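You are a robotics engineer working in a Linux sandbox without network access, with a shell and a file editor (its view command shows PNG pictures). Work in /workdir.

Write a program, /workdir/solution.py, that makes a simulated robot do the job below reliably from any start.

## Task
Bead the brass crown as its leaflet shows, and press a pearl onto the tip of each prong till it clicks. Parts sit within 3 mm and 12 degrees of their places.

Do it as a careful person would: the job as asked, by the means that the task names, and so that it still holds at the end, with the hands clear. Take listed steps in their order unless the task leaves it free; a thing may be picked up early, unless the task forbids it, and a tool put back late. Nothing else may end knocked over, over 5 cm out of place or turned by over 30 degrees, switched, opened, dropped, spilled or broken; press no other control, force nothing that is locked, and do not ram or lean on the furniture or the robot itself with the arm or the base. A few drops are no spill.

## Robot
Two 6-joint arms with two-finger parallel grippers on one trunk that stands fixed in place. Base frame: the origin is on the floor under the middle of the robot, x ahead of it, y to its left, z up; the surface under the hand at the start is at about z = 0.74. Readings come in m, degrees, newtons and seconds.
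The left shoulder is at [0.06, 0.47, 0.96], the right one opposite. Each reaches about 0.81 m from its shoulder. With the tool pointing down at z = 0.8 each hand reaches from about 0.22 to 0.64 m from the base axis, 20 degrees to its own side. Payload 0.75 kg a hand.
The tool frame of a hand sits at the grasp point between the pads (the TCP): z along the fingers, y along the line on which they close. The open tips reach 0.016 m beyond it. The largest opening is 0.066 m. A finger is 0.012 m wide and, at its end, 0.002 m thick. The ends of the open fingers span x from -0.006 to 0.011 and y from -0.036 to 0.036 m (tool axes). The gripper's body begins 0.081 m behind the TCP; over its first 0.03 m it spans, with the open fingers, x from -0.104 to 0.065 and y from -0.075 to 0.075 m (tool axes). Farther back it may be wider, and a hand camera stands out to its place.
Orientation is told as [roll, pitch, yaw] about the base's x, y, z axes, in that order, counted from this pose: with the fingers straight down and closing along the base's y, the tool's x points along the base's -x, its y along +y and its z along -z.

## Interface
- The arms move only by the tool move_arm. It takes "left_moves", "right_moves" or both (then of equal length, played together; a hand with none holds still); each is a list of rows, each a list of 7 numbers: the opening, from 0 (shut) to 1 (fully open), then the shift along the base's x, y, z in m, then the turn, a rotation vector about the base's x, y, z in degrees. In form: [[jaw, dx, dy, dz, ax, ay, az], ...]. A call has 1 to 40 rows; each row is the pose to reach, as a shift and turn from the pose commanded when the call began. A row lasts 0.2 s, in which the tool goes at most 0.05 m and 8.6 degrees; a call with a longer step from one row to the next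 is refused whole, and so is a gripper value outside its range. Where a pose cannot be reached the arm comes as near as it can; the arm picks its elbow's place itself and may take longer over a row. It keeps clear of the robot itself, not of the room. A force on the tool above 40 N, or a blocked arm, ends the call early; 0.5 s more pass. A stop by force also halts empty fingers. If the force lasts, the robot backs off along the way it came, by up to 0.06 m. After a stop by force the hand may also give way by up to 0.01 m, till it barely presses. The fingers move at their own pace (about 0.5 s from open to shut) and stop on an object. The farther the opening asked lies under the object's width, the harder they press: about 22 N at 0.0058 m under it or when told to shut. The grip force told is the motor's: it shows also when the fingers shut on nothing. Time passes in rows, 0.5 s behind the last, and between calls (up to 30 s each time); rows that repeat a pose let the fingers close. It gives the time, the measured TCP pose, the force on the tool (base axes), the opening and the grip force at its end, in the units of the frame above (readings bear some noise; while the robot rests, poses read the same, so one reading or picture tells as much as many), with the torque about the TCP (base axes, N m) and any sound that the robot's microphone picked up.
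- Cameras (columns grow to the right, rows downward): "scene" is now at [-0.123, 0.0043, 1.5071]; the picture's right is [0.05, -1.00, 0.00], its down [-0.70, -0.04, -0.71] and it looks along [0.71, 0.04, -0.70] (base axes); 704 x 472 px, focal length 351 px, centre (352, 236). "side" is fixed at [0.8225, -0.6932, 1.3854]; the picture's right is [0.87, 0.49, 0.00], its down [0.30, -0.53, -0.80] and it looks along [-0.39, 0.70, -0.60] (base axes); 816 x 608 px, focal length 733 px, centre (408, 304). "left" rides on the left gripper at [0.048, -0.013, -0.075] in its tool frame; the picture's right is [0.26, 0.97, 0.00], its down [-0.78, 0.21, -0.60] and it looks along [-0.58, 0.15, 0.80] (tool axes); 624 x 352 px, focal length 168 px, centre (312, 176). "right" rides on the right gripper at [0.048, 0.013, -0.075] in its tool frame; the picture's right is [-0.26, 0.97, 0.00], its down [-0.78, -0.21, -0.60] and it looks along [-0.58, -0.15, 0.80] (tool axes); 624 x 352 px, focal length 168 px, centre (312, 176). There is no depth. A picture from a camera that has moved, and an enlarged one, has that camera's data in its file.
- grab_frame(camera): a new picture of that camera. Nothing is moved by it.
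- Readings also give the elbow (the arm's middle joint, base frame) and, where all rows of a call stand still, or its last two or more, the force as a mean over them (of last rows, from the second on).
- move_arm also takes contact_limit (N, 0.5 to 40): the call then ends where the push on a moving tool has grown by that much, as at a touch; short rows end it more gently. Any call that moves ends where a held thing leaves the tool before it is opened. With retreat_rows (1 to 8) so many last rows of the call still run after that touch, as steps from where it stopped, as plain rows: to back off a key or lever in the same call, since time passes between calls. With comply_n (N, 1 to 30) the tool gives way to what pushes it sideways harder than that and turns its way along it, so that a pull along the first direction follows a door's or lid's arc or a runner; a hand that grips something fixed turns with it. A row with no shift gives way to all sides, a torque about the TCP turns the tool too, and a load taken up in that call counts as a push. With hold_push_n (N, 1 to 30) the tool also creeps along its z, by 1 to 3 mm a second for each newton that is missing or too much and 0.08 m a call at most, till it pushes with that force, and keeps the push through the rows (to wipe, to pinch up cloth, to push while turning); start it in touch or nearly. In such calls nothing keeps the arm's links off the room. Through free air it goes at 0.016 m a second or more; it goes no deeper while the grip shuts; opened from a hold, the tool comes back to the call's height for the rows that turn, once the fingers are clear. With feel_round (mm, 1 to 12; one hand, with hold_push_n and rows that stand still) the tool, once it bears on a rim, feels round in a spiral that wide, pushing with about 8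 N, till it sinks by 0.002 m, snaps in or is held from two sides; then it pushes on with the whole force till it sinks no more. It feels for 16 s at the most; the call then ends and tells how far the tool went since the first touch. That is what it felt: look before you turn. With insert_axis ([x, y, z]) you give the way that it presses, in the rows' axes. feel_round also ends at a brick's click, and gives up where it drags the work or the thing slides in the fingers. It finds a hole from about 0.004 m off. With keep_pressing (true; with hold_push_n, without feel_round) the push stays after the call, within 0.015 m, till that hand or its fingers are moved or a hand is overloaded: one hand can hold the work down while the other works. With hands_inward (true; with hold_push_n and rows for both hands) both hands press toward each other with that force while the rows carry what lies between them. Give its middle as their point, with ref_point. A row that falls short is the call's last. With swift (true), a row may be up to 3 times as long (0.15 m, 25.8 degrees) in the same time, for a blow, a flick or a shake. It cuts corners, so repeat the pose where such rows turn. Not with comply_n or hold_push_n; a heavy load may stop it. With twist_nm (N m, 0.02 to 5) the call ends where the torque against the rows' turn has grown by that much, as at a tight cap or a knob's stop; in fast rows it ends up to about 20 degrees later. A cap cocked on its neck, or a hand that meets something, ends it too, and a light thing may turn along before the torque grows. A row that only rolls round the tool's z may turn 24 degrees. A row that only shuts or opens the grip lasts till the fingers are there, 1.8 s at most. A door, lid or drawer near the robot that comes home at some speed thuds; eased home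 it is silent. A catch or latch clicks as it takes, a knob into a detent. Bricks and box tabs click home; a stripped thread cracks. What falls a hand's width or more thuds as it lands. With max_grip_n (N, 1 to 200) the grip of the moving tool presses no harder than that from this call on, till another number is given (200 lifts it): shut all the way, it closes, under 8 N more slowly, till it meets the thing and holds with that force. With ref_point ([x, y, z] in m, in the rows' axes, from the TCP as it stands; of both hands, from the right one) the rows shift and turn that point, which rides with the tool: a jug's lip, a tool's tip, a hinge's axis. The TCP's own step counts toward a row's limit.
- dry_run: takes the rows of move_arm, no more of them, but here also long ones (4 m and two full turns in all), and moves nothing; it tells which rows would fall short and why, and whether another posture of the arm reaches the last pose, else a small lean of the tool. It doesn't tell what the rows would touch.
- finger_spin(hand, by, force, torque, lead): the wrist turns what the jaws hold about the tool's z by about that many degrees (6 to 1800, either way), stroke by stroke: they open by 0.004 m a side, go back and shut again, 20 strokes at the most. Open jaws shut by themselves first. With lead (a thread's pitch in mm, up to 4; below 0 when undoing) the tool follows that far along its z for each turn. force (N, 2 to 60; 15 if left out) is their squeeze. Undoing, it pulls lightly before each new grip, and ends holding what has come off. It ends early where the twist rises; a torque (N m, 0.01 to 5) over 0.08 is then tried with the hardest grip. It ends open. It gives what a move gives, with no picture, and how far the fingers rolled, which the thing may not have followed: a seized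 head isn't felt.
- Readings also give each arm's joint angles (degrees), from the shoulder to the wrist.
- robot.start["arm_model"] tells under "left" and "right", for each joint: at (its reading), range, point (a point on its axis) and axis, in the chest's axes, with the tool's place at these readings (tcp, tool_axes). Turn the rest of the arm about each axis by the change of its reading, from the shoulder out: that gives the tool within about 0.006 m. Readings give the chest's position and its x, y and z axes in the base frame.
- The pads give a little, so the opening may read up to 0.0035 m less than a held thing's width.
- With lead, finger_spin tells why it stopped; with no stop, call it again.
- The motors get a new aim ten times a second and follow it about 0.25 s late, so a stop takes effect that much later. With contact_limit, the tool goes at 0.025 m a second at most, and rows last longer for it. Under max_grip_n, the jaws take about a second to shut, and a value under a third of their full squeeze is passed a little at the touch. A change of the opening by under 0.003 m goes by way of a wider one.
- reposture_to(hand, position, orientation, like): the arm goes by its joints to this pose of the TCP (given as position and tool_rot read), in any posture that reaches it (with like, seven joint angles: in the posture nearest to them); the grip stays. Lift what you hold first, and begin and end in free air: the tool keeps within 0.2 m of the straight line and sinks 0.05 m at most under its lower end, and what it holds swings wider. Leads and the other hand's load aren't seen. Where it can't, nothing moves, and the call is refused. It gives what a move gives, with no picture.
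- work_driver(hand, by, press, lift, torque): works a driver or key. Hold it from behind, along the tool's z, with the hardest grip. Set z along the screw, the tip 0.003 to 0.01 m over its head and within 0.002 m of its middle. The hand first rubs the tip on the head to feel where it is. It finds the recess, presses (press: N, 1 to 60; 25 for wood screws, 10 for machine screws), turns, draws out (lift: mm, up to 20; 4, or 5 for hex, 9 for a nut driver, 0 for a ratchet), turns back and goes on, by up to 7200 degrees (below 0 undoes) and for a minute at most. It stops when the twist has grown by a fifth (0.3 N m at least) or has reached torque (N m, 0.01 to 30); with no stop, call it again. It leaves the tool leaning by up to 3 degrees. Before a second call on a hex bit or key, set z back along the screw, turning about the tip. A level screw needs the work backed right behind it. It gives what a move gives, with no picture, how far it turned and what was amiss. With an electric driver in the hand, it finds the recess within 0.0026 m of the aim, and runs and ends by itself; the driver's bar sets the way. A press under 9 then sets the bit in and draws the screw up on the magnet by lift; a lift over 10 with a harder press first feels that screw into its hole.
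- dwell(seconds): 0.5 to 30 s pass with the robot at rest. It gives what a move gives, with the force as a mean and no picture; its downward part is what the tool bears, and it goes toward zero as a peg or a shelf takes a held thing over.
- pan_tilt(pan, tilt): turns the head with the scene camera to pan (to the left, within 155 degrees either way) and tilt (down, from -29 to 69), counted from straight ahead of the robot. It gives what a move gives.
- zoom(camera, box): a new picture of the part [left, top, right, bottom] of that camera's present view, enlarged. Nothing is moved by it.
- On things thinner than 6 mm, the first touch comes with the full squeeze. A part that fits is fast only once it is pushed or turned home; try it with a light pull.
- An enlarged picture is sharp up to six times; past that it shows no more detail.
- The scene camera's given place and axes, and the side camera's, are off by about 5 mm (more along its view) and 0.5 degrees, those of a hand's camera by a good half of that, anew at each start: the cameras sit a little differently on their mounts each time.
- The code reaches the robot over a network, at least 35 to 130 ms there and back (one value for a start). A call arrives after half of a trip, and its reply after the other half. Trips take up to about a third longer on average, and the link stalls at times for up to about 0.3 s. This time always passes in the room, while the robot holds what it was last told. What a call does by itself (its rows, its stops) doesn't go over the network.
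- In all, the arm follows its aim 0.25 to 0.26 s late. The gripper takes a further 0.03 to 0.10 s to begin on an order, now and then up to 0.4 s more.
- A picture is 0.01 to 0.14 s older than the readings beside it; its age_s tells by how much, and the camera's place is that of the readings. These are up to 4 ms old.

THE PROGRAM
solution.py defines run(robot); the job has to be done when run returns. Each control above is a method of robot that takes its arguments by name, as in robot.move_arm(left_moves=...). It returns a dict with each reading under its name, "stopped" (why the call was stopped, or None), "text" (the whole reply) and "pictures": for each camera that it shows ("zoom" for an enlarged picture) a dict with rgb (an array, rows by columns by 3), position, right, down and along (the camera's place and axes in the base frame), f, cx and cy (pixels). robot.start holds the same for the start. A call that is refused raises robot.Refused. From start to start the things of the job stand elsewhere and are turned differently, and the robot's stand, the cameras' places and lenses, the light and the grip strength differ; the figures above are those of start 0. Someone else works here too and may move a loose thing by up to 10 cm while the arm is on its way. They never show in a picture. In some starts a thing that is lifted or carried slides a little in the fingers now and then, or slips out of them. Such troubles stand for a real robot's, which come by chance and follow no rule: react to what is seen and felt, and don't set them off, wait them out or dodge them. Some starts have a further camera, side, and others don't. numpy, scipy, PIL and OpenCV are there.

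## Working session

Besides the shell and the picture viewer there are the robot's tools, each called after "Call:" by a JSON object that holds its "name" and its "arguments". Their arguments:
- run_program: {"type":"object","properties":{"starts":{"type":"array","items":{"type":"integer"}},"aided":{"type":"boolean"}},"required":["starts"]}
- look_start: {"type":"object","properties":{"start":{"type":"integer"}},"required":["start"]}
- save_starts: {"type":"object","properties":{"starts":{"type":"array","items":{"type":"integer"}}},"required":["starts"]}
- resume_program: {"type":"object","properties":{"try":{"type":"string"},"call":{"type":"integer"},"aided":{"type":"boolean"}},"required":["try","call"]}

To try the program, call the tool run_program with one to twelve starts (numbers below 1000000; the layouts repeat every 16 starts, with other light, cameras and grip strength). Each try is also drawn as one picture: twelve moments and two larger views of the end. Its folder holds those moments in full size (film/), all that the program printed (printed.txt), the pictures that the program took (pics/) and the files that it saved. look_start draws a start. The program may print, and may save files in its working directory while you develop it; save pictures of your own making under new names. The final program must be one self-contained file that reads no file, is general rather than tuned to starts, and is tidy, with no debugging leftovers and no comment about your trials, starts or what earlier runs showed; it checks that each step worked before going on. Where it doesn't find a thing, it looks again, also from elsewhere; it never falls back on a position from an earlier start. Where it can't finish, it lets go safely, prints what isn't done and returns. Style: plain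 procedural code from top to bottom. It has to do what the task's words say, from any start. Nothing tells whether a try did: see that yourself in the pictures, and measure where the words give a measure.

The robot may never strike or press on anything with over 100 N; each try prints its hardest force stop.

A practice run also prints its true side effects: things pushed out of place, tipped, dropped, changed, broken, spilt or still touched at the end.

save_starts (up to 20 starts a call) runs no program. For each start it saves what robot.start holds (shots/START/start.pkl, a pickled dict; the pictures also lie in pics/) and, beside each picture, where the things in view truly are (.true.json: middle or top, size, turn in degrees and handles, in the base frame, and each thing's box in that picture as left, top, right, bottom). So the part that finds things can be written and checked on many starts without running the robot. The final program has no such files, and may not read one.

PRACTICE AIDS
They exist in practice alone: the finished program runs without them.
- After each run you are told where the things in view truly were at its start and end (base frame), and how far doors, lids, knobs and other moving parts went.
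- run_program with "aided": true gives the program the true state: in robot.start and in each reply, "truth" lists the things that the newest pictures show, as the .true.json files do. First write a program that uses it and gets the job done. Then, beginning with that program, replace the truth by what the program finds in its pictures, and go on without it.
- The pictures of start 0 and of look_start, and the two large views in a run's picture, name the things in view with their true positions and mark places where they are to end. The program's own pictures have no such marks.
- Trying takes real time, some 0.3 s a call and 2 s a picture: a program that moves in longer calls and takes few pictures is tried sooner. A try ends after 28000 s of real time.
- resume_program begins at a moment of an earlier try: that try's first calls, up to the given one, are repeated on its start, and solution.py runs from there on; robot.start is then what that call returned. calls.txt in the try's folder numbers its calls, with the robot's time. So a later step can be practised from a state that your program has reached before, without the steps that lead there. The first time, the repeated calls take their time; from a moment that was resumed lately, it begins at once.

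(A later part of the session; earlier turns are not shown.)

```bash
cd /workdir; ls; wc -l src/*.py; cat src/p0_head.py src/p1_arm.py
```

```text
a.txt
an1.py
an10.py
an11.py
an12.py
an13.py
an14.py
an2.py
an3.py
an4.py
an5.py
an6.py
an7.py
an8.py
an9.py
b.txt
ba2.pkl
band.pkl
body.py
build.py
cells0.pkl
cells1.pkl
close.pkl
exp.py
expA.py
expB.py
expC.py
kin.py
lib.py
mont.py
pics
plot.py
pnp.pkl
runs
shots
solution.py
src
start0
t1.py
t10.py
t11.py
t12.py
t13.py
t14.py
t14a.txt
t14b.txt
t15.py
t16.py
t17.py
t18.py
t19.py
t2.py
t20.py
t21.py
t22.py
t23.py
t24.py
t3.py
t4.py
t5.py
t6.py
t7.py
t8.py
t9.py
tiles.pkl
tiles2.pkl
tools.py
vis0.py
   31 src/dev.py
   78 src/p0_head.py
  246 src/p1_arm.py
  336 src/p2_vision.py
   81 src/p3_setup.py
  145 src/p4_survey.py
  176 src/p5_plan.py
  279 src/p6_job.py
 1372 total
"""Thread the crown's beads onto its prongs and press a pearl onto each tip.

Lengths are in metres and joint angles in degrees. A hand's "toe" is the point midway between
the lowest corners of its two fingertips.
"""
import itertools

import cv2
import numpy as np
from scipy.spatial.transform import Rotation

UP = np.array([0.0, 0.0, 1.0])
TABLE = 0.74

# The leaflet's steps: what goes onto which prong, counted from the robot's left
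STEPS = (
    dict(enumerate(("blue", "green", "red", "green", "red", "green", "blue"))),
    {3: "red"},
    {3: "yellow"},
    dict.fromkeys(range(7), "pearl"),
)

# The arms and grippers
SIDES = {"left": 1, "right": -1}
TOOL_DOWN = np.diag([-1.0, 1.0, -1.0])
WRIST_TO_TOOL = np.array([[0.0, 0.0, 1.0], [0.0, 1.0, 0.0], [-1.0, 0.0, 0.0]])
JOINT_AXES = (2, 1, 1, 0, 1, 0)
LINKS = np.array([[0, 0, 0], [0.05955, 0, 0.3], [0.3, 0, 0], [0, 0, 0], [0, 0, 0], [0.19974, 0, 0]])
JOINT_LOW = np.array([-170, -100, 6, -170, -100, -170])
JOINT_HIGH = np.array([170, 67, 174, 170, 120, 170])
STOP_SCATTER = np.array([0.08, 0.08, 0.15, 0.2, 0.13])
LEAST_STEP = np.array([0.2, 0.2, 0.4, 0.25, 0.15])
FULL_GAP = 0.066
TOE = np.array([0.0071, 0.0, 0.0159])
FINGER = np.array([[-0.2, 1.5, 0.4], [0, 0, 0], [-9.8, 0, 0], [8.2, 18.4, -39.6], [-28.5, 5.3, -40],
                   [12, 5.3, -40]]) / 1000
FINGER_EDGES = (((0, 0.012, 0.014), (0, 0.0053, 0.008)), ((0, 0.0082, 0.01), (0.0016, 0.0184, 0.028)),
                ((-0.0098, -0.0285, -0.035), (0.0015, 0.0065, 0.01)))
BODY_EDGES = ((0.02, 0.075, -0.091), (0.02, 0.075, -0.12), (-0.04, 0.075, -0.091), (0.04, 0.03, -0.087),
              (0.058, 0.03, -0.087), (0.058, 0.03, -0.115), (-0.111, 0.03, -0.09))
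CROWN_TILTS = (34, 38, 42, 46)
TABLE_TILTS = (10, 16, 22, 28, 34, 40, 46)

# The crown, in its own axes: x away from the tall prong, z up from the tops of the cups
CUP_HEIGHT = 0.042
RING = 0.076
PRONG_ANGLES = np.radians(180 + 27 * np.arange(-3, 4))
CUPS = RING * np.c_[np.cos(PRONG_ANGLES), np.sin(PRONG_ANGLES), np.zeros(7)]
PRONG_LENGTHS = np.array([23, 23, 27, 53, 27, 23, 23]) / 1000
LAST_SLIDE = 0.005
STAND_RADIUS, STAND_HEIGHT = 0.097, 0.024

# The trays, in their own axes, and the millimetre grid on which the table is mapped
TRAY_HALF = np.array([0.08, 0.1, 0])
TRAY_FLOOR, TRAY_RIM = 0.006, 0.012
TRAY_PINS = {
    "left": [(x, y, 0) for x in (-0.045, 0, 0.045) for y in (-0.0675, -0.0225, 0.0225, 0.0675)],
    "right": [(0.025 if k % 2 == 0 else -0.025, 0.0225 * k, 0) for k in range(-3, 4)],
}
GRID_X, GRID_Y = np.arange(0.4, 0.8, 0.001), np.arange(-0.6, 0.6, 0.001)

# The parts: their radius at heights above their underside, in millimetres
ROUND_BEAD = ([0, 0.3, 0.9, 1.85, 3.1, 4.6, 6.15, 7.7, 9.25, 10.8, 12.3, 13.55, 14.5, 15.1, 15.4],
              [2.8, 4.06, 5.56, 6.57, 7.19, 7.61, 7.83, 7.88, 7.83, 7.61, 7.19, 6.57, 5.56, 4.06, 2.8])
BIG_BEAD = ([0, 0.38, 1.15, 2.3, 3.85, 5.8, 7.7, 9.6, 11.5, 13.4, 15.35, 16.9, 18.05, 18.82, 19.2],
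            [3.74, 4.97, 6.5, 7.66, 8.45, 8.96, 9.2, 9.25, 9.2, 8.96, 8.45, 7.66, 6.5, 4.97, 3.74])
PROFILES = {
    "blue": ROUND_BEAD,
    "green": ROUND_BEAD,
    "purple": ROUND_BEAD,
    "red": BIG_BEAD,
    "orange": BIG_BEAD,
    "yellow": ([0, 0.22, 0.67, 1.35, 2.25, 3.37, 4.5, 5.6, 6.7, 7.83, 8.95, 9.85, 10.53, 10.98, 11.2],
               [4.3, 5.1, 6.12, 7.0, 7.68, 8.16, 8.38, 8.42, 8.38, 8.16, 7.68, 7.0, 6.12, 5.1, 4.3]),
    "pearl": ([0, 0.92, 2.06, 3.37, 4.8, 6.3, 7.8, 9.25, 10.6, 11.78, 12.74, 13.46, 13.9, 14.05],
              [4.0, 5.17, 6.15, 6.89, 7.35, 7.53, 7.41, 7.0, 6.32, 5.37, 4.23, 2.91, 1.49, 0]),
}

# ---------------------------------------------------------------- geometry

def unit(v):
    return v / np.linalg.norm(v, axis=-1, keepdims=True)


def turn(axis, angle):
    """Rotation by an angle in radians about coordinate axis 0, 1 or 2."""
    i, j = (axis + 1) % 3, (axis + 2) % 3
    matrix = np.eye(3)
    matrix[i, i] = matrix[j, j] = np.cos(angle)
    matrix[j, i] = np.sin(angle)
    matrix[i, j] = -matrix[j, i]
    return matrix


def spin(vector):
    return Rotation.from_rotvec(vector).as_matrix()


def spin_between(start, end):
    return Rotation.from_matrix(end @ start.T).as_rotvec()


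def leaning(heading, tilt):
    """Axes of a hand that points down, leaning by tilt toward a compass heading."""
    return turn(2, np.radians(heading)) @ turn(1, -np.radians(tilt)) @ TOOL_DOWN


def shoulder(arm):
    return np.array([0.06, 0.47 * arm["side"], 0.96])


def bearing(arm, point):
    offset = point - shoulder(arm)
    return np.degrees(np.arctan2(offset[1], offset[0]))


def chain(arm, joints):
    """TCP position, tool axes and Jacobian (per degree) in a posture."""
    signs = np.where(np.array(JOINT_AXES) == 1, 1, -arm["side"])
    angles = np.radians(signs * joints - [0, 0, 90, 0, 0, 0])
    point, axes, pivots, hinges = shoulder(arm), np.eye(3), [], []
    for axis, sign, angle, link in zip(JOINT_AXES, signs, angles, LINKS):
        pivots.append(point)
        hinges.append(sign * axes[:, axis])
        axes = axes @ turn(axis, angle)
        point = point + axes @ link
    jacobian = np.hstack([np.cross(hinges, point - np.array(pivots)), hinges]).T
    return point, axes @ WRIST_TO_TOOL, np.radians(jacobian)


def hand_pose(arm, joints):
    """Where the toe is, and the hand's axes, after calibration."""
    point, axes, _ = chain(arm, joints)
    return point + axes @ arm["toe"], axes @ arm["twist"]


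def posture(arm, toe, axes):
    """Joint angles that give the hand this pose, or None where it is out of reach."""
    tool = axes @ arm["twist"].T
    wrist = toe - tool @ (arm["toe"] + LINKS[5, 0] * UP) - shoulder(arm)
    out, span = np.hypot(*wrist[:2]), np.linalg.norm(wrist)
    upper, fore = np.linalg.norm(LINKS[1]), LINKS[2, 0]
    if not 0.15 < span < upper + fore - 0.008:
        return None
    rise = np.arctan2(wrist[2], out) + np.arccos((upper**2 + span**2 - fore**2) / (2 * upper * span))
    lift = np.arctan2(LINKS[1, 2], LINKS[1, 0]) - rise
    droop = -np.arctan2(wrist[2] - upper * np.sin(rise), out - upper * np.cos(rise))
    swing = np.arctan2(wrist[1], wrist[0])
    rest = (turn(2, swing) @ turn(1, droop)).T @ tool @ WRIST_TO_TOOL.T
    roll = (np.arctan2(rest[1, 0], -rest[2, 0]) + np.pi / 2) % np.pi - np.pi / 2
    rest = turn(0, -roll) @ rest
    pitch = np.arctan2(-rest[2, 0], rest[0, 0])
    twirl = np.arctan2(-rest[1, 2], rest[1, 1])
    side = arm["side"]
    joints = np.degrees([-side * swing, lift, droop - lift + np.pi / 2, -side * roll, pitch, -side * twirl])
    return joints if np.all((joints > JOINT_LOW) & (joints < JOINT_HIGH)) else None


def posture_near(arm, joints, toe, axes):
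    """The posture next to the given one that brings the toe to a point, about in these axes."""
    weights = np.array([1000, 1000, 1000, 60, 60, 60])
    start = joints
    for _ in range(8):
        now, now_axes = hand_pose(arm, joints)
        error = np.r_[toe - now, spin_between(now_axes, axes)] * weights
        rows = np.vstack([chain(arm, joints)[2] * weights[:, None], 0.06 * np.eye(6)])
        joints = joints + np.linalg.lstsq(rows, np.r_[error, 0.06 * (start - joints)], rcond=None)[0]
    return joints


def toe_of(arm):
    return hand_pose(arm, arm["now"])[0]


def shifted(arm, joints, shift):
    toe, axes = hand_pose(arm, joints)
    return posture_near(arm, joints, toe + shift, axes)


# ---------------------------------------------------------------- moving the soft arms

def read_pose(reply, name):
    axes = Rotation.from_euler("xyz", reply[name + "_tool_rot"], degrees=True).as_matrix()
    return np.array(reply[name + "_position"]), axes @ TOOL_DOWN


def take_readings(cell, reply):
    """Store a reply's readings; the coarse joint angles are sharpened by the finer pose."""
    weights = np.r_[[12000] * 3, [1150] * 3]
    for name, arm in cell["arms"].items():
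        if name + "_position" not in reply:
            continue
        joints = np.delete(reply[name + "_joint angles"], 2)
        point, axes = read_pose(reply, name)
        now, now_axes, jacobian = chain(arm, joints)
        error = np.r_[point - now, spin_between(now_axes, axes)] * weights
        rows = np.vstack([jacobian * weights[:, None], 33 * np.eye(6)])
        arm["now"] = joints + np.linalg.lstsq(rows, np.r_[error, np.zeros(6)], rcond=None)[0]
        arm["gap"] = reply[name + "_finger_gap"]
    cell["heard"] += " " + str(reply.get("heard") or "")
    cell["reply"] = reply  #dbg


def lead(arm, joints, way):
    """How far a command must lie off a posture to bear the weight and beat friction one way."""
    point, _, jacobian = chain(arm, joints)
    far = (np.hypot(*(point - shoulder(arm))[:2]) - 0.35) / 0.33
    sag = -np.degrees(jacobian[2]) * [0, 0, 1.17, 1.5, 1.5, 0] + [0, 0.5 + 0.85 * far, 0, 0, 0, 0]
    band = np.array([0.17, 0.5 + 0.5 * far, 0.4, 0.3, 0.2, 0.25])
    return band * way - sag


def anchor(cell, arm, joints):
    """Go to a posture by the joints, so that the arm's command is known exactly again."""
    aim = joints + lead(arm, joints, 0)
    point, axes, _ = chain(arm, aim)
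    angles = Rotation.from_matrix(axes @ TOOL_DOWN).as_euler("xyz", degrees=True)
    take_readings(cell, cell["robot"].reposture_to(
        hand=arm["name"], position=point.tolist(), orientation=angles.tolist(),
        like=np.insert(aim, 2, 0).tolist()))
    arm["aim"] = aim


def play(cell, arm, aims, jaw=None):
    """Send joint commands as rows. Tells whether all of them were played."""
    arm["jaw"] = arm["jaw"] if jaw is None else jaw
    for first in range(0, len(aims), 40):
        start, start_axes, _ = chain(arm, arm["aim"])
        rows = []
        for aim in aims[first:first + 40]:
            point, axes, _ = chain(arm, aim)
            rows.append(np.r_[arm["jaw"], point - start, np.degrees(spin_between(start_axes, axes))].tolist())
        before = arm["now"], arm["aim"]  #dbg
        reply = cell["robot"].move_arm(**{arm["name"] + "_moves": rows})
        take_readings(cell, reply)
        arm["aim"] = aim
        note("play", hand=arm["name"], before=before, aims=aims[first:first + 40], now=arm["now"])  #dbg
        if reply["stopped"] or "out of reach" in reply["text"]:
            say("stopped:", reply["stopped"], reply["text"][:300])  #dbg
            anchor(cell, arm, arm["now"])
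            return False
    if abs(arm["now"][3] - arm["aim"][3]) > 2.5 + 25 / max(abs(arm["now"][4]), 2):
        say("wrist drift", arm["now"], arm["aim"])  #dbg
        anchor(cell, arm, arm["now"])
    return True


def stretch(arm, start, end, pace):
    """Postures along a smooth joint move, about one pace of the hand apart."""
    (a, a_axes), (b, b_axes) = hand_pose(arm, start), hand_pose(arm, end)
    length = max(np.linalg.norm(b - a) / pace, np.linalg.norm(spin_between(a_axes, b_axes)) / 0.08,
                 np.abs(end - start).max() / 9, abs(end[0] - start[0]) / 2.4)
    steps = np.linspace(0, 1, int(1.15 * length) + 3)
    steps = np.sin(np.pi / 2 * steps)**2
    path = start + np.outer(steps, end - start)
    # The forearm and the hand don't turn against each other while the wrist is straight.
    bent = np.minimum(np.abs(path[1:, 4]), np.abs(path[:-1, 4])).clip(0.01, 8)**2
    bent = np.r_[0, np.cumsum(bent * np.diff(steps))]
    late = (bent / bent[-1] - steps) * (end[3] - start[3])
    return path + np.outer(late, [0, 0, 0, 1, 0, -1])


def move(cell, arm, goals, jaw=None, pace=0.025):
    """Lead the measured joints through these postures."""
    aims, start = [], arm["now"]
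    for goal in goals:
        way = np.sign(goal - start) * (np.abs(goal - start) > 0.02)
        aims += [joints + lead(arm, joints, way) for joints in stretch(arm, start, goal, pace)]
        start = goal
    return play(cell, arm, aims, jaw)


def glide(cell, arm, shift, pace):
    """Shift the hand along a straight line, one pace to a row."""
    count = int(np.linalg.norm(shift) / pace) + 1
    path = [shifted(arm, arm["now"], shift * min(k / count, 1)) for k in range(count + 2)]
    way = np.sign(path[-1] - path[0]) * (np.abs(path[-1] - path[0]) > 0.02)
    return play(cell, arm, [joints + lead(arm, joints, way) for joints in path])


def set_jaw(cell, arm, jaw, rows=3):
    """Open or shut the fingers while every joint rests in the middle of its friction."""
    return play(cell, arm, [arm["now"] + lead(arm, arm["now"], 0)] * rows, jaw)


def nudge(arm, error, measure):
    """The joint step that best removes an error of the toe, given how joints stick and scatter."""
    jacobian = chain(arm, arm["now"])[2][:, :5]
    effect = np.vstack([measure @ jacobian[:3], 14 * jacobian[3:]])
    wanted = np.r_[measure @ error, np.zeros(3)]
    best, best_cost = np.zeros(5), wanted @ wanted
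    for used in itertools.product((False, True), repeat=5):
        used = np.array(used)
        if not used.any():
            continue
        step = np.zeros(5)
        step[used] = np.linalg.lstsq(effect[:, used], wanted, rcond=None)[0]
        real = np.sign(step) * np.maximum(np.abs(step), LEAST_STEP)
        cost = np.sum((effect @ real - wanted)**2) + np.sum((effect * STOP_SCATTER * used)**2)
        if cost < best_cost:
            best, best_cost = step, cost
    if not best.any():
        best = np.linalg.lstsq(effect, wanted, rcond=None)[0]
    return np.r_[best, 0]


def settle(cell, arm, toe, directions, slack, tries=8):
    """Nudge the toe to a point till it is within the slack along each of three directions."""
    measure = directions / np.array(slack)[:, None]
    for attempt in range(tries + 1):
        error = toe - hand_pose(arm, arm["now"])[0]
        note("settle", hand=arm["name"], attempt=attempt, error=directions @ error, slack=slack)  #dbg
        if np.abs(measure @ error).max() <= 1:
            return True
        if attempt == tries or not move(cell, arm, [arm["now"] + nudge(arm, error, measure)]):
            return False


def hand_directions(arm):
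    """Rows: level and ahead of the hand, level and along its closing line, and up."""
    across = unit(hand_pose(arm, arm["now"])[1][:, 1] * [1, 1, 0])
    return np.array([np.cross(across, UP), across, UP])
```

```bash
cd /workdir; cat src/p6_job.py
```

```text
# ---------------------------------------------------------------- picking up and setting down

def locate(view, kind, foot, reach):
    """The foot of an upright part near this place in a hand's picture, or None."""
    pose, _ = slide(view, part_outline, kind, (np.eye(3), foot), reach)
    pose, share = fit_part(view, kind, pose)
    inner = project(view, pose[1] + 0.6 * part_body(kind) + 0.2 * part_height(kind) * UP)
    likeness = sample(view["maps"]["white" if kind == "pearl" else kind], inner[None]).mean()
    note("locate", kind=kind, guess=foot, foot=pose[1], share=share, likeness=likeness)  #dbg
    return pose[1] if share > 0.25 and likeness > 0.4 else None


def expected_error(cell, arm, place):
    """How far from the head's map this hand will find a place, going by the places it has seen."""
    places, errors = np.array([(cell["stand"], np.zeros(3))] + arm["errors"]).transpose(1, 0, 2)
    weights = 1 / (np.sum((places - place)**2, axis=1) + 0.05**2)**2
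    return weights @ errors / weights.sum()


def holding(arm, kind):
    return arm["jaw"] == 0 and abs(arm["gap"] - 2 * part_radius(kind) + 0.001) < 0.004


def reach_for(cell, part, grip):
    """Lead the open fingers around a part by sight. Gives its foot as the hand sees it, or None."""
    arm, kind = grip["arm"], part["kind"]
    offset = grip_offset(kind, grip["heading"], grip["tilt"])
    foot = part["foot"] + expected_error(cell, arm, part["foot"])
    travel(cell, arm, shifted(arm, grip["joints"], foot - part["foot"] + 0.033 * UP), grip["jaw"])
    for reach in (0.022, 0.008, 0.008, 0.008, 0.008):
        view = snap(cell, arm["name"], foot + UP * part_height(kind) / 2, reach + part_radius(kind) + 0.004)
        hide_hand(view, arm)
        foot = locate(view, kind, foot, reach)
        if foot is None:
            return None
        error = foot + offset - toe_of(arm)
        say("see", kind, hand_directions(arm) @ error)  #dbg
        if error[2] > -0.008:
            settle(cell, arm, foot + offset, hand_directions(arm), (0.001, 0.0005, 0.0009), tries=4)
            left = hand_directions(arm) @ (foot + offset - toe_of(arm))
            say("before grip", left)  #dbg
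            return foot if np.all(np.abs(left) < (0.0022, 0.0012, 0.0025)) else None
        if np.linalg.norm(error[:2]) > 0.003:
            move(cell, arm, [shifted(arm, arm["now"], error + 0.024 * UP)], pace=0.012)
        else:
            glide(cell, arm, error + 0.002 * UP, 0.005)
    return None


def pick_up(cell, part, grip):
    """Take a part. Gives where its foot lies from the toe, in the hand's axes, or None."""
    arm = grip["arm"]
    foot = reach_for(cell, part, grip)
    if foot is not None:
        arm["errors"].append((part["foot"], foot - part["foot"]))
        set_jaw(cell, arm, 0, rows=4)
        toe, axes = hand_pose(arm, arm["now"])
        say("gap", arm["gap"])  #dbg
        if holding(arm, part["kind"]) and glide(cell, arm, 0.016 * UP, 0.005):
            cell["parts"] = [other for other in cell["parts"] if other is not part]
            return axes.T @ (foot - toe) * [1, 0, 1]
        set_jaw(cell, arm, grip["jaw"])
    cell["failed"].append((part["foot"], arm["name"], grip["heading"]))
    return None


def let_go(cell, arm, jaw):
    """Open the fingers a little and draw them back the way they point."""
    set_jaw(cell, arm, jaw, rows=4)
    move(cell, arm, [shifted(arm, arm["now"], 0.01 * UP - 0.02 * hand_pose(arm, arm["now"])[1][:, 2])], pace=0.008)


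def set_down(cell, part, grip):
    """Lower the held part till the table stops it, and let it go there."""
    arm = grip["arm"]
    travel(cell, arm, shifted(arm, grip["joints"], expected_error(cell, arm, grip["foot"]) + 0.012 * UP))
    for _ in range(8):
        height = toe_of(arm)[2]
        if not holding(arm, part["kind"]):
            return False
        glide(cell, arm, -0.006 * UP, 0.002)
        say("lowered", toe_of(arm)[2] - height)  #dbg
        if height - toe_of(arm)[2] < 0.002:
            break
    let_go(cell, arm, grip["jaw"])
    cell["parts"].insert(0, dict(part, foot=grip["foot"], relayed=part.get("relayed", 0) + 1))
    return True


def put_aside(cell, part, grip):
    """Set the held part down on the nearest free spot that the hand reaches at its tilt."""
    walls = obstacles(cell)
    grips = [best_grip(grip["arm"], part["kind"], spot, grip["tilt"], walls, (0.005,))
             for spot in free_spots(walls, grip["foot"])[:20]]
    set_down(cell, part, cheapest(grips))


# ---------------------------------------------------------------- threading

def hide_threaded(cell, view, crown):
    for kind, foot in threaded(cell, crown):
        hide(view, 1.1 * part_body(kind) + foot)


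def sight_prong(cell, arm, kind, held, crown, prong):
    """From one picture: where the part lies in the hand, and the crown's pose. None for what isn't seen."""
    toe, axes = hand_pose(arm, arm["now"])
    cups = crown[1] + CUPS[np.abs(np.arange(7) - np.clip(prong, 2, 4)) <= 2] @ crown[0].T
    view = snap(cell, arm["name"], np.vstack([cups - 0.01 * UP, toe]), 0.018)
    hide_hand(view, arm)
    foot = locate(view, kind, toe + axes @ held, 0.005)
    if foot is None:
        return None, None
    hide(view, part_body(kind) + foot)
    hide_threaded(cell, view, crown)
    return axes.T @ (foot - toe), find_crown(view, crown, 0.012)


def from_tip(arm, held, crown, prong):
    """How far the held part's foot is ahead of a prong's tip, beside it and above it."""
    toe, axes = hand_pose(arm, arm["now"])
    return hand_directions(arm) @ (toe + axes @ held - prong_tip(crown, prong))


def start_on_prong(cell, arm, kind, held, prong):
    """Bring the held part over a tip by sight and lower it till the tip is seen to be inside.

    Gives how far its foot is then below the tip, or None.
    """
    crown, lowered = cell["crown"], False
    aims = [0, -0.001, 0.001, -0.002, 0.002]
    for _ in range(20):
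        if not holding(arm, kind):
            return None
        held, crown = sight_prong(cell, arm, kind, held, crown, prong)
        if crown is None:
            break
        offset, directions = from_tip(arm, held, crown, prong), hand_directions(arm)
        say("lowered" if lowered else "over", offset, "held", held)  #dbg
        if lowered and offset[2] < -0.003 and np.linalg.norm(offset[:2]) < 0.0028:
            return -offset[2]
        if lowered:
            aims.pop(0)
            glide(cell, arm, UP * (0.005 - offset[2]), 0.003)
            if not aims:
                break
            offset = from_tip(arm, held, crown, prong)
        error = np.array([aims[0], 0, 0.003]) - offset
        settled = settle(cell, arm, toe_of(arm) + error @ directions, directions, (0.0005, 0.0005, 0.0012))
        lowered = settled and not lowered and np.linalg.norm(error) < 0.0025
        if lowered:
            say("aligned", from_tip(arm, held, crown, prong))  #dbg
            glide(cell, arm, -UP * (from_tip(arm, held, crown, prong)[2] + 0.005), 0.002)
    glide(cell, arm, 0.015 * UP, 0.003)
    return None


def clicked(cell):
    return "snap" in cell["heard"] or "click" in cell["heard"]


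def press_home(cell, arm):
    """Lean on the held pearl a little more each time, till it clicks."""
    step = np.array([0, 0.2, 0, 0, 0, 0])
    for _ in range(4):
        if not clicked(cell):
            play(cell, arm, [arm["aim"] + step * k for k in (1, 2, 2)])
            say("pressed", cell["heard"].strip(), cell["reply"][arm["name"] + "_force"])  #dbg
    return clicked(cell)


def thread(cell, kind, grip, held, prong):
    """Put the held part onto a prong: a bead down to its seat, a pearl till it clicks."""
    arm, tip = grip["arm"], prong_tip(cell["crown"], prong)
    travel(cell, arm, shifted(arm, grip["joints"], tip + 0.012 * UP - grip["foot"]))
    cell["heard"] = ""
    depth = start_on_prong(cell, arm, kind, held, prong)
    if depth is None and not clicked(cell):
        return False
    if kind != "pearl":
        glide(cell, arm, UP * min(grip["foot"][2] - tip[2] + depth, -0.003), 0.003)
    elif not press_home(cell, arm):
        glide(cell, arm, 0.02 * UP, 0.003)
        return False
    let_go(cell, arm, grip["jaw"])
    cell["stacks"][prong].append(kind)
    return True


# ---------------------------------------------------------------- the job

def get_ready(cell):
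    """Calibrate the cameras and the hands against the crown. Each gets several views to do it from."""
    for arm in cell["arms"].values():
        found = any(calibrate_fingers(cell, arm, tilt) for tilt in (15, 25, 5, 35))
        move(cell, arm, [rest_posture(arm)])
        if not found:
            return False
    if not any(calibrate_head(cell, tilt) for tilt in (48, 42, 54)):
        return False
    survey(cell)
    return all(any(calibrate_hand(cell, cell["arms"][name], tilt) for tilt in (38, 46, 32))
               for name in ("right", "left"))


def inspect_crown(cell):
    """Look at the crown from the head, and strike off what isn't seen on its prong."""
    for arm in cell["arms"].values():
        rest(cell, arm)
    for reach in (0.012, 0.12):
        view = snap(cell, "scene", cell["crown"][1], 0.08 + reach)
        hide_threaded(cell, view, cell["crown"])
        seen = find_crown(view, cell["crown"], reach)
        if seen is not None:
            break
    else:
        return
    cell["crown"] = turn(2, np.arctan2(seen[0][1, 0], seen[0][0, 0])), onto_level(
        view, project(view, seen[1]), TABLE + CUP_HEIGHT)
    for prong, stack in enumerate(cell["stacks"]):
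        for k, kind in enumerate(stack):
            spots = seat(seen, prong, stack[:k]) + 0.4 * part_body(kind) + 0.2 * part_height(kind) * UP
            likeness = sample(view["maps"]["white" if kind == "pearl" else kind], project(view, spots)[None]).mean()
            note("inspect", prong=prong, kind=kind, likeness=likeness)  #dbg
            if likeness < 0.3:
                say("NOT SEEN", prong, kind, likeness)  #dbg


def carry_out(cell, plan):
    """One part from where it lies to a prong or a free spot. Tells whether all went well."""
    part, arm = plan["part"], plan["take"]["arm"]
    say("PLAN", arm["name"], part["kind"], part["foot"], plan.get("prong", plan["leave"]["foot"]), "tilt", plan["take"]["tilt"], "room", plan["take"]["room"], plan["leave"]["room"])  #dbg
    note("plan", plan={k: ({a: b for a, b in v.items() if a != "arm"} if isinstance(v, dict) else v) for k, v in plan.items()}, hand=arm["name"])  #dbg
    held = pick_up(cell, part, plan["take"])
    if held is None:
        return False
    if "prong" not in plan:
        return set_down(cell, part, plan["leave"])
    if thread(cell, part["kind"], plan["leave"], held, plan["prong"]):
        return True
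    if holding(arm, part["kind"]):
        put_aside(cell, part, plan["leave"])
    return False


def open_places(cell, number):
    """What the leaflet's step with this number still wants, by prong."""
    return {prong: kind for prong, kind in STEPS[number].items()
            if len(cell["stacks"][prong]) < sum(prong in step for step in STEPS[:number + 1])}


def follow_leaflet(cell):
    setbacks = 0
    for number in range(len(STEPS)):
        while open_places(cell, number):
            plan = plan_next(cell, open_places(cell, number))
            if plan["cost"] == np.inf or not carry_out(cell, plan):
                setbacks += 1
                say("SETBACK", setbacks, plan["cost"])  #dbg
                if setbacks > 8:
                    return
                inspect_crown(cell)
                survey(cell)
            elif not open_places(cell, number):
                inspect_crown(cell)


def run(robot):
    cell = dict(robot=robot, arms={name: new_arm(robot.start, name) for name in SIDES},
                stacks=[[] for _ in CUPS], busy=None, heard="", failed=[])
    take_readings(cell, robot.start)
    if get_ready(cell):
        follow_leaflet(cell)
    for arm in cell["arms"].values():
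        rest(cell, arm)
    undone = [f"{kind} on prong {prong + 1}" for number in range(len(STEPS))
              for prong, kind in open_places(cell, number).items()]
    print("Not done: " + ", ".join(undone) if undone else "The crown is beaded and every pearl has clicked home.")
```

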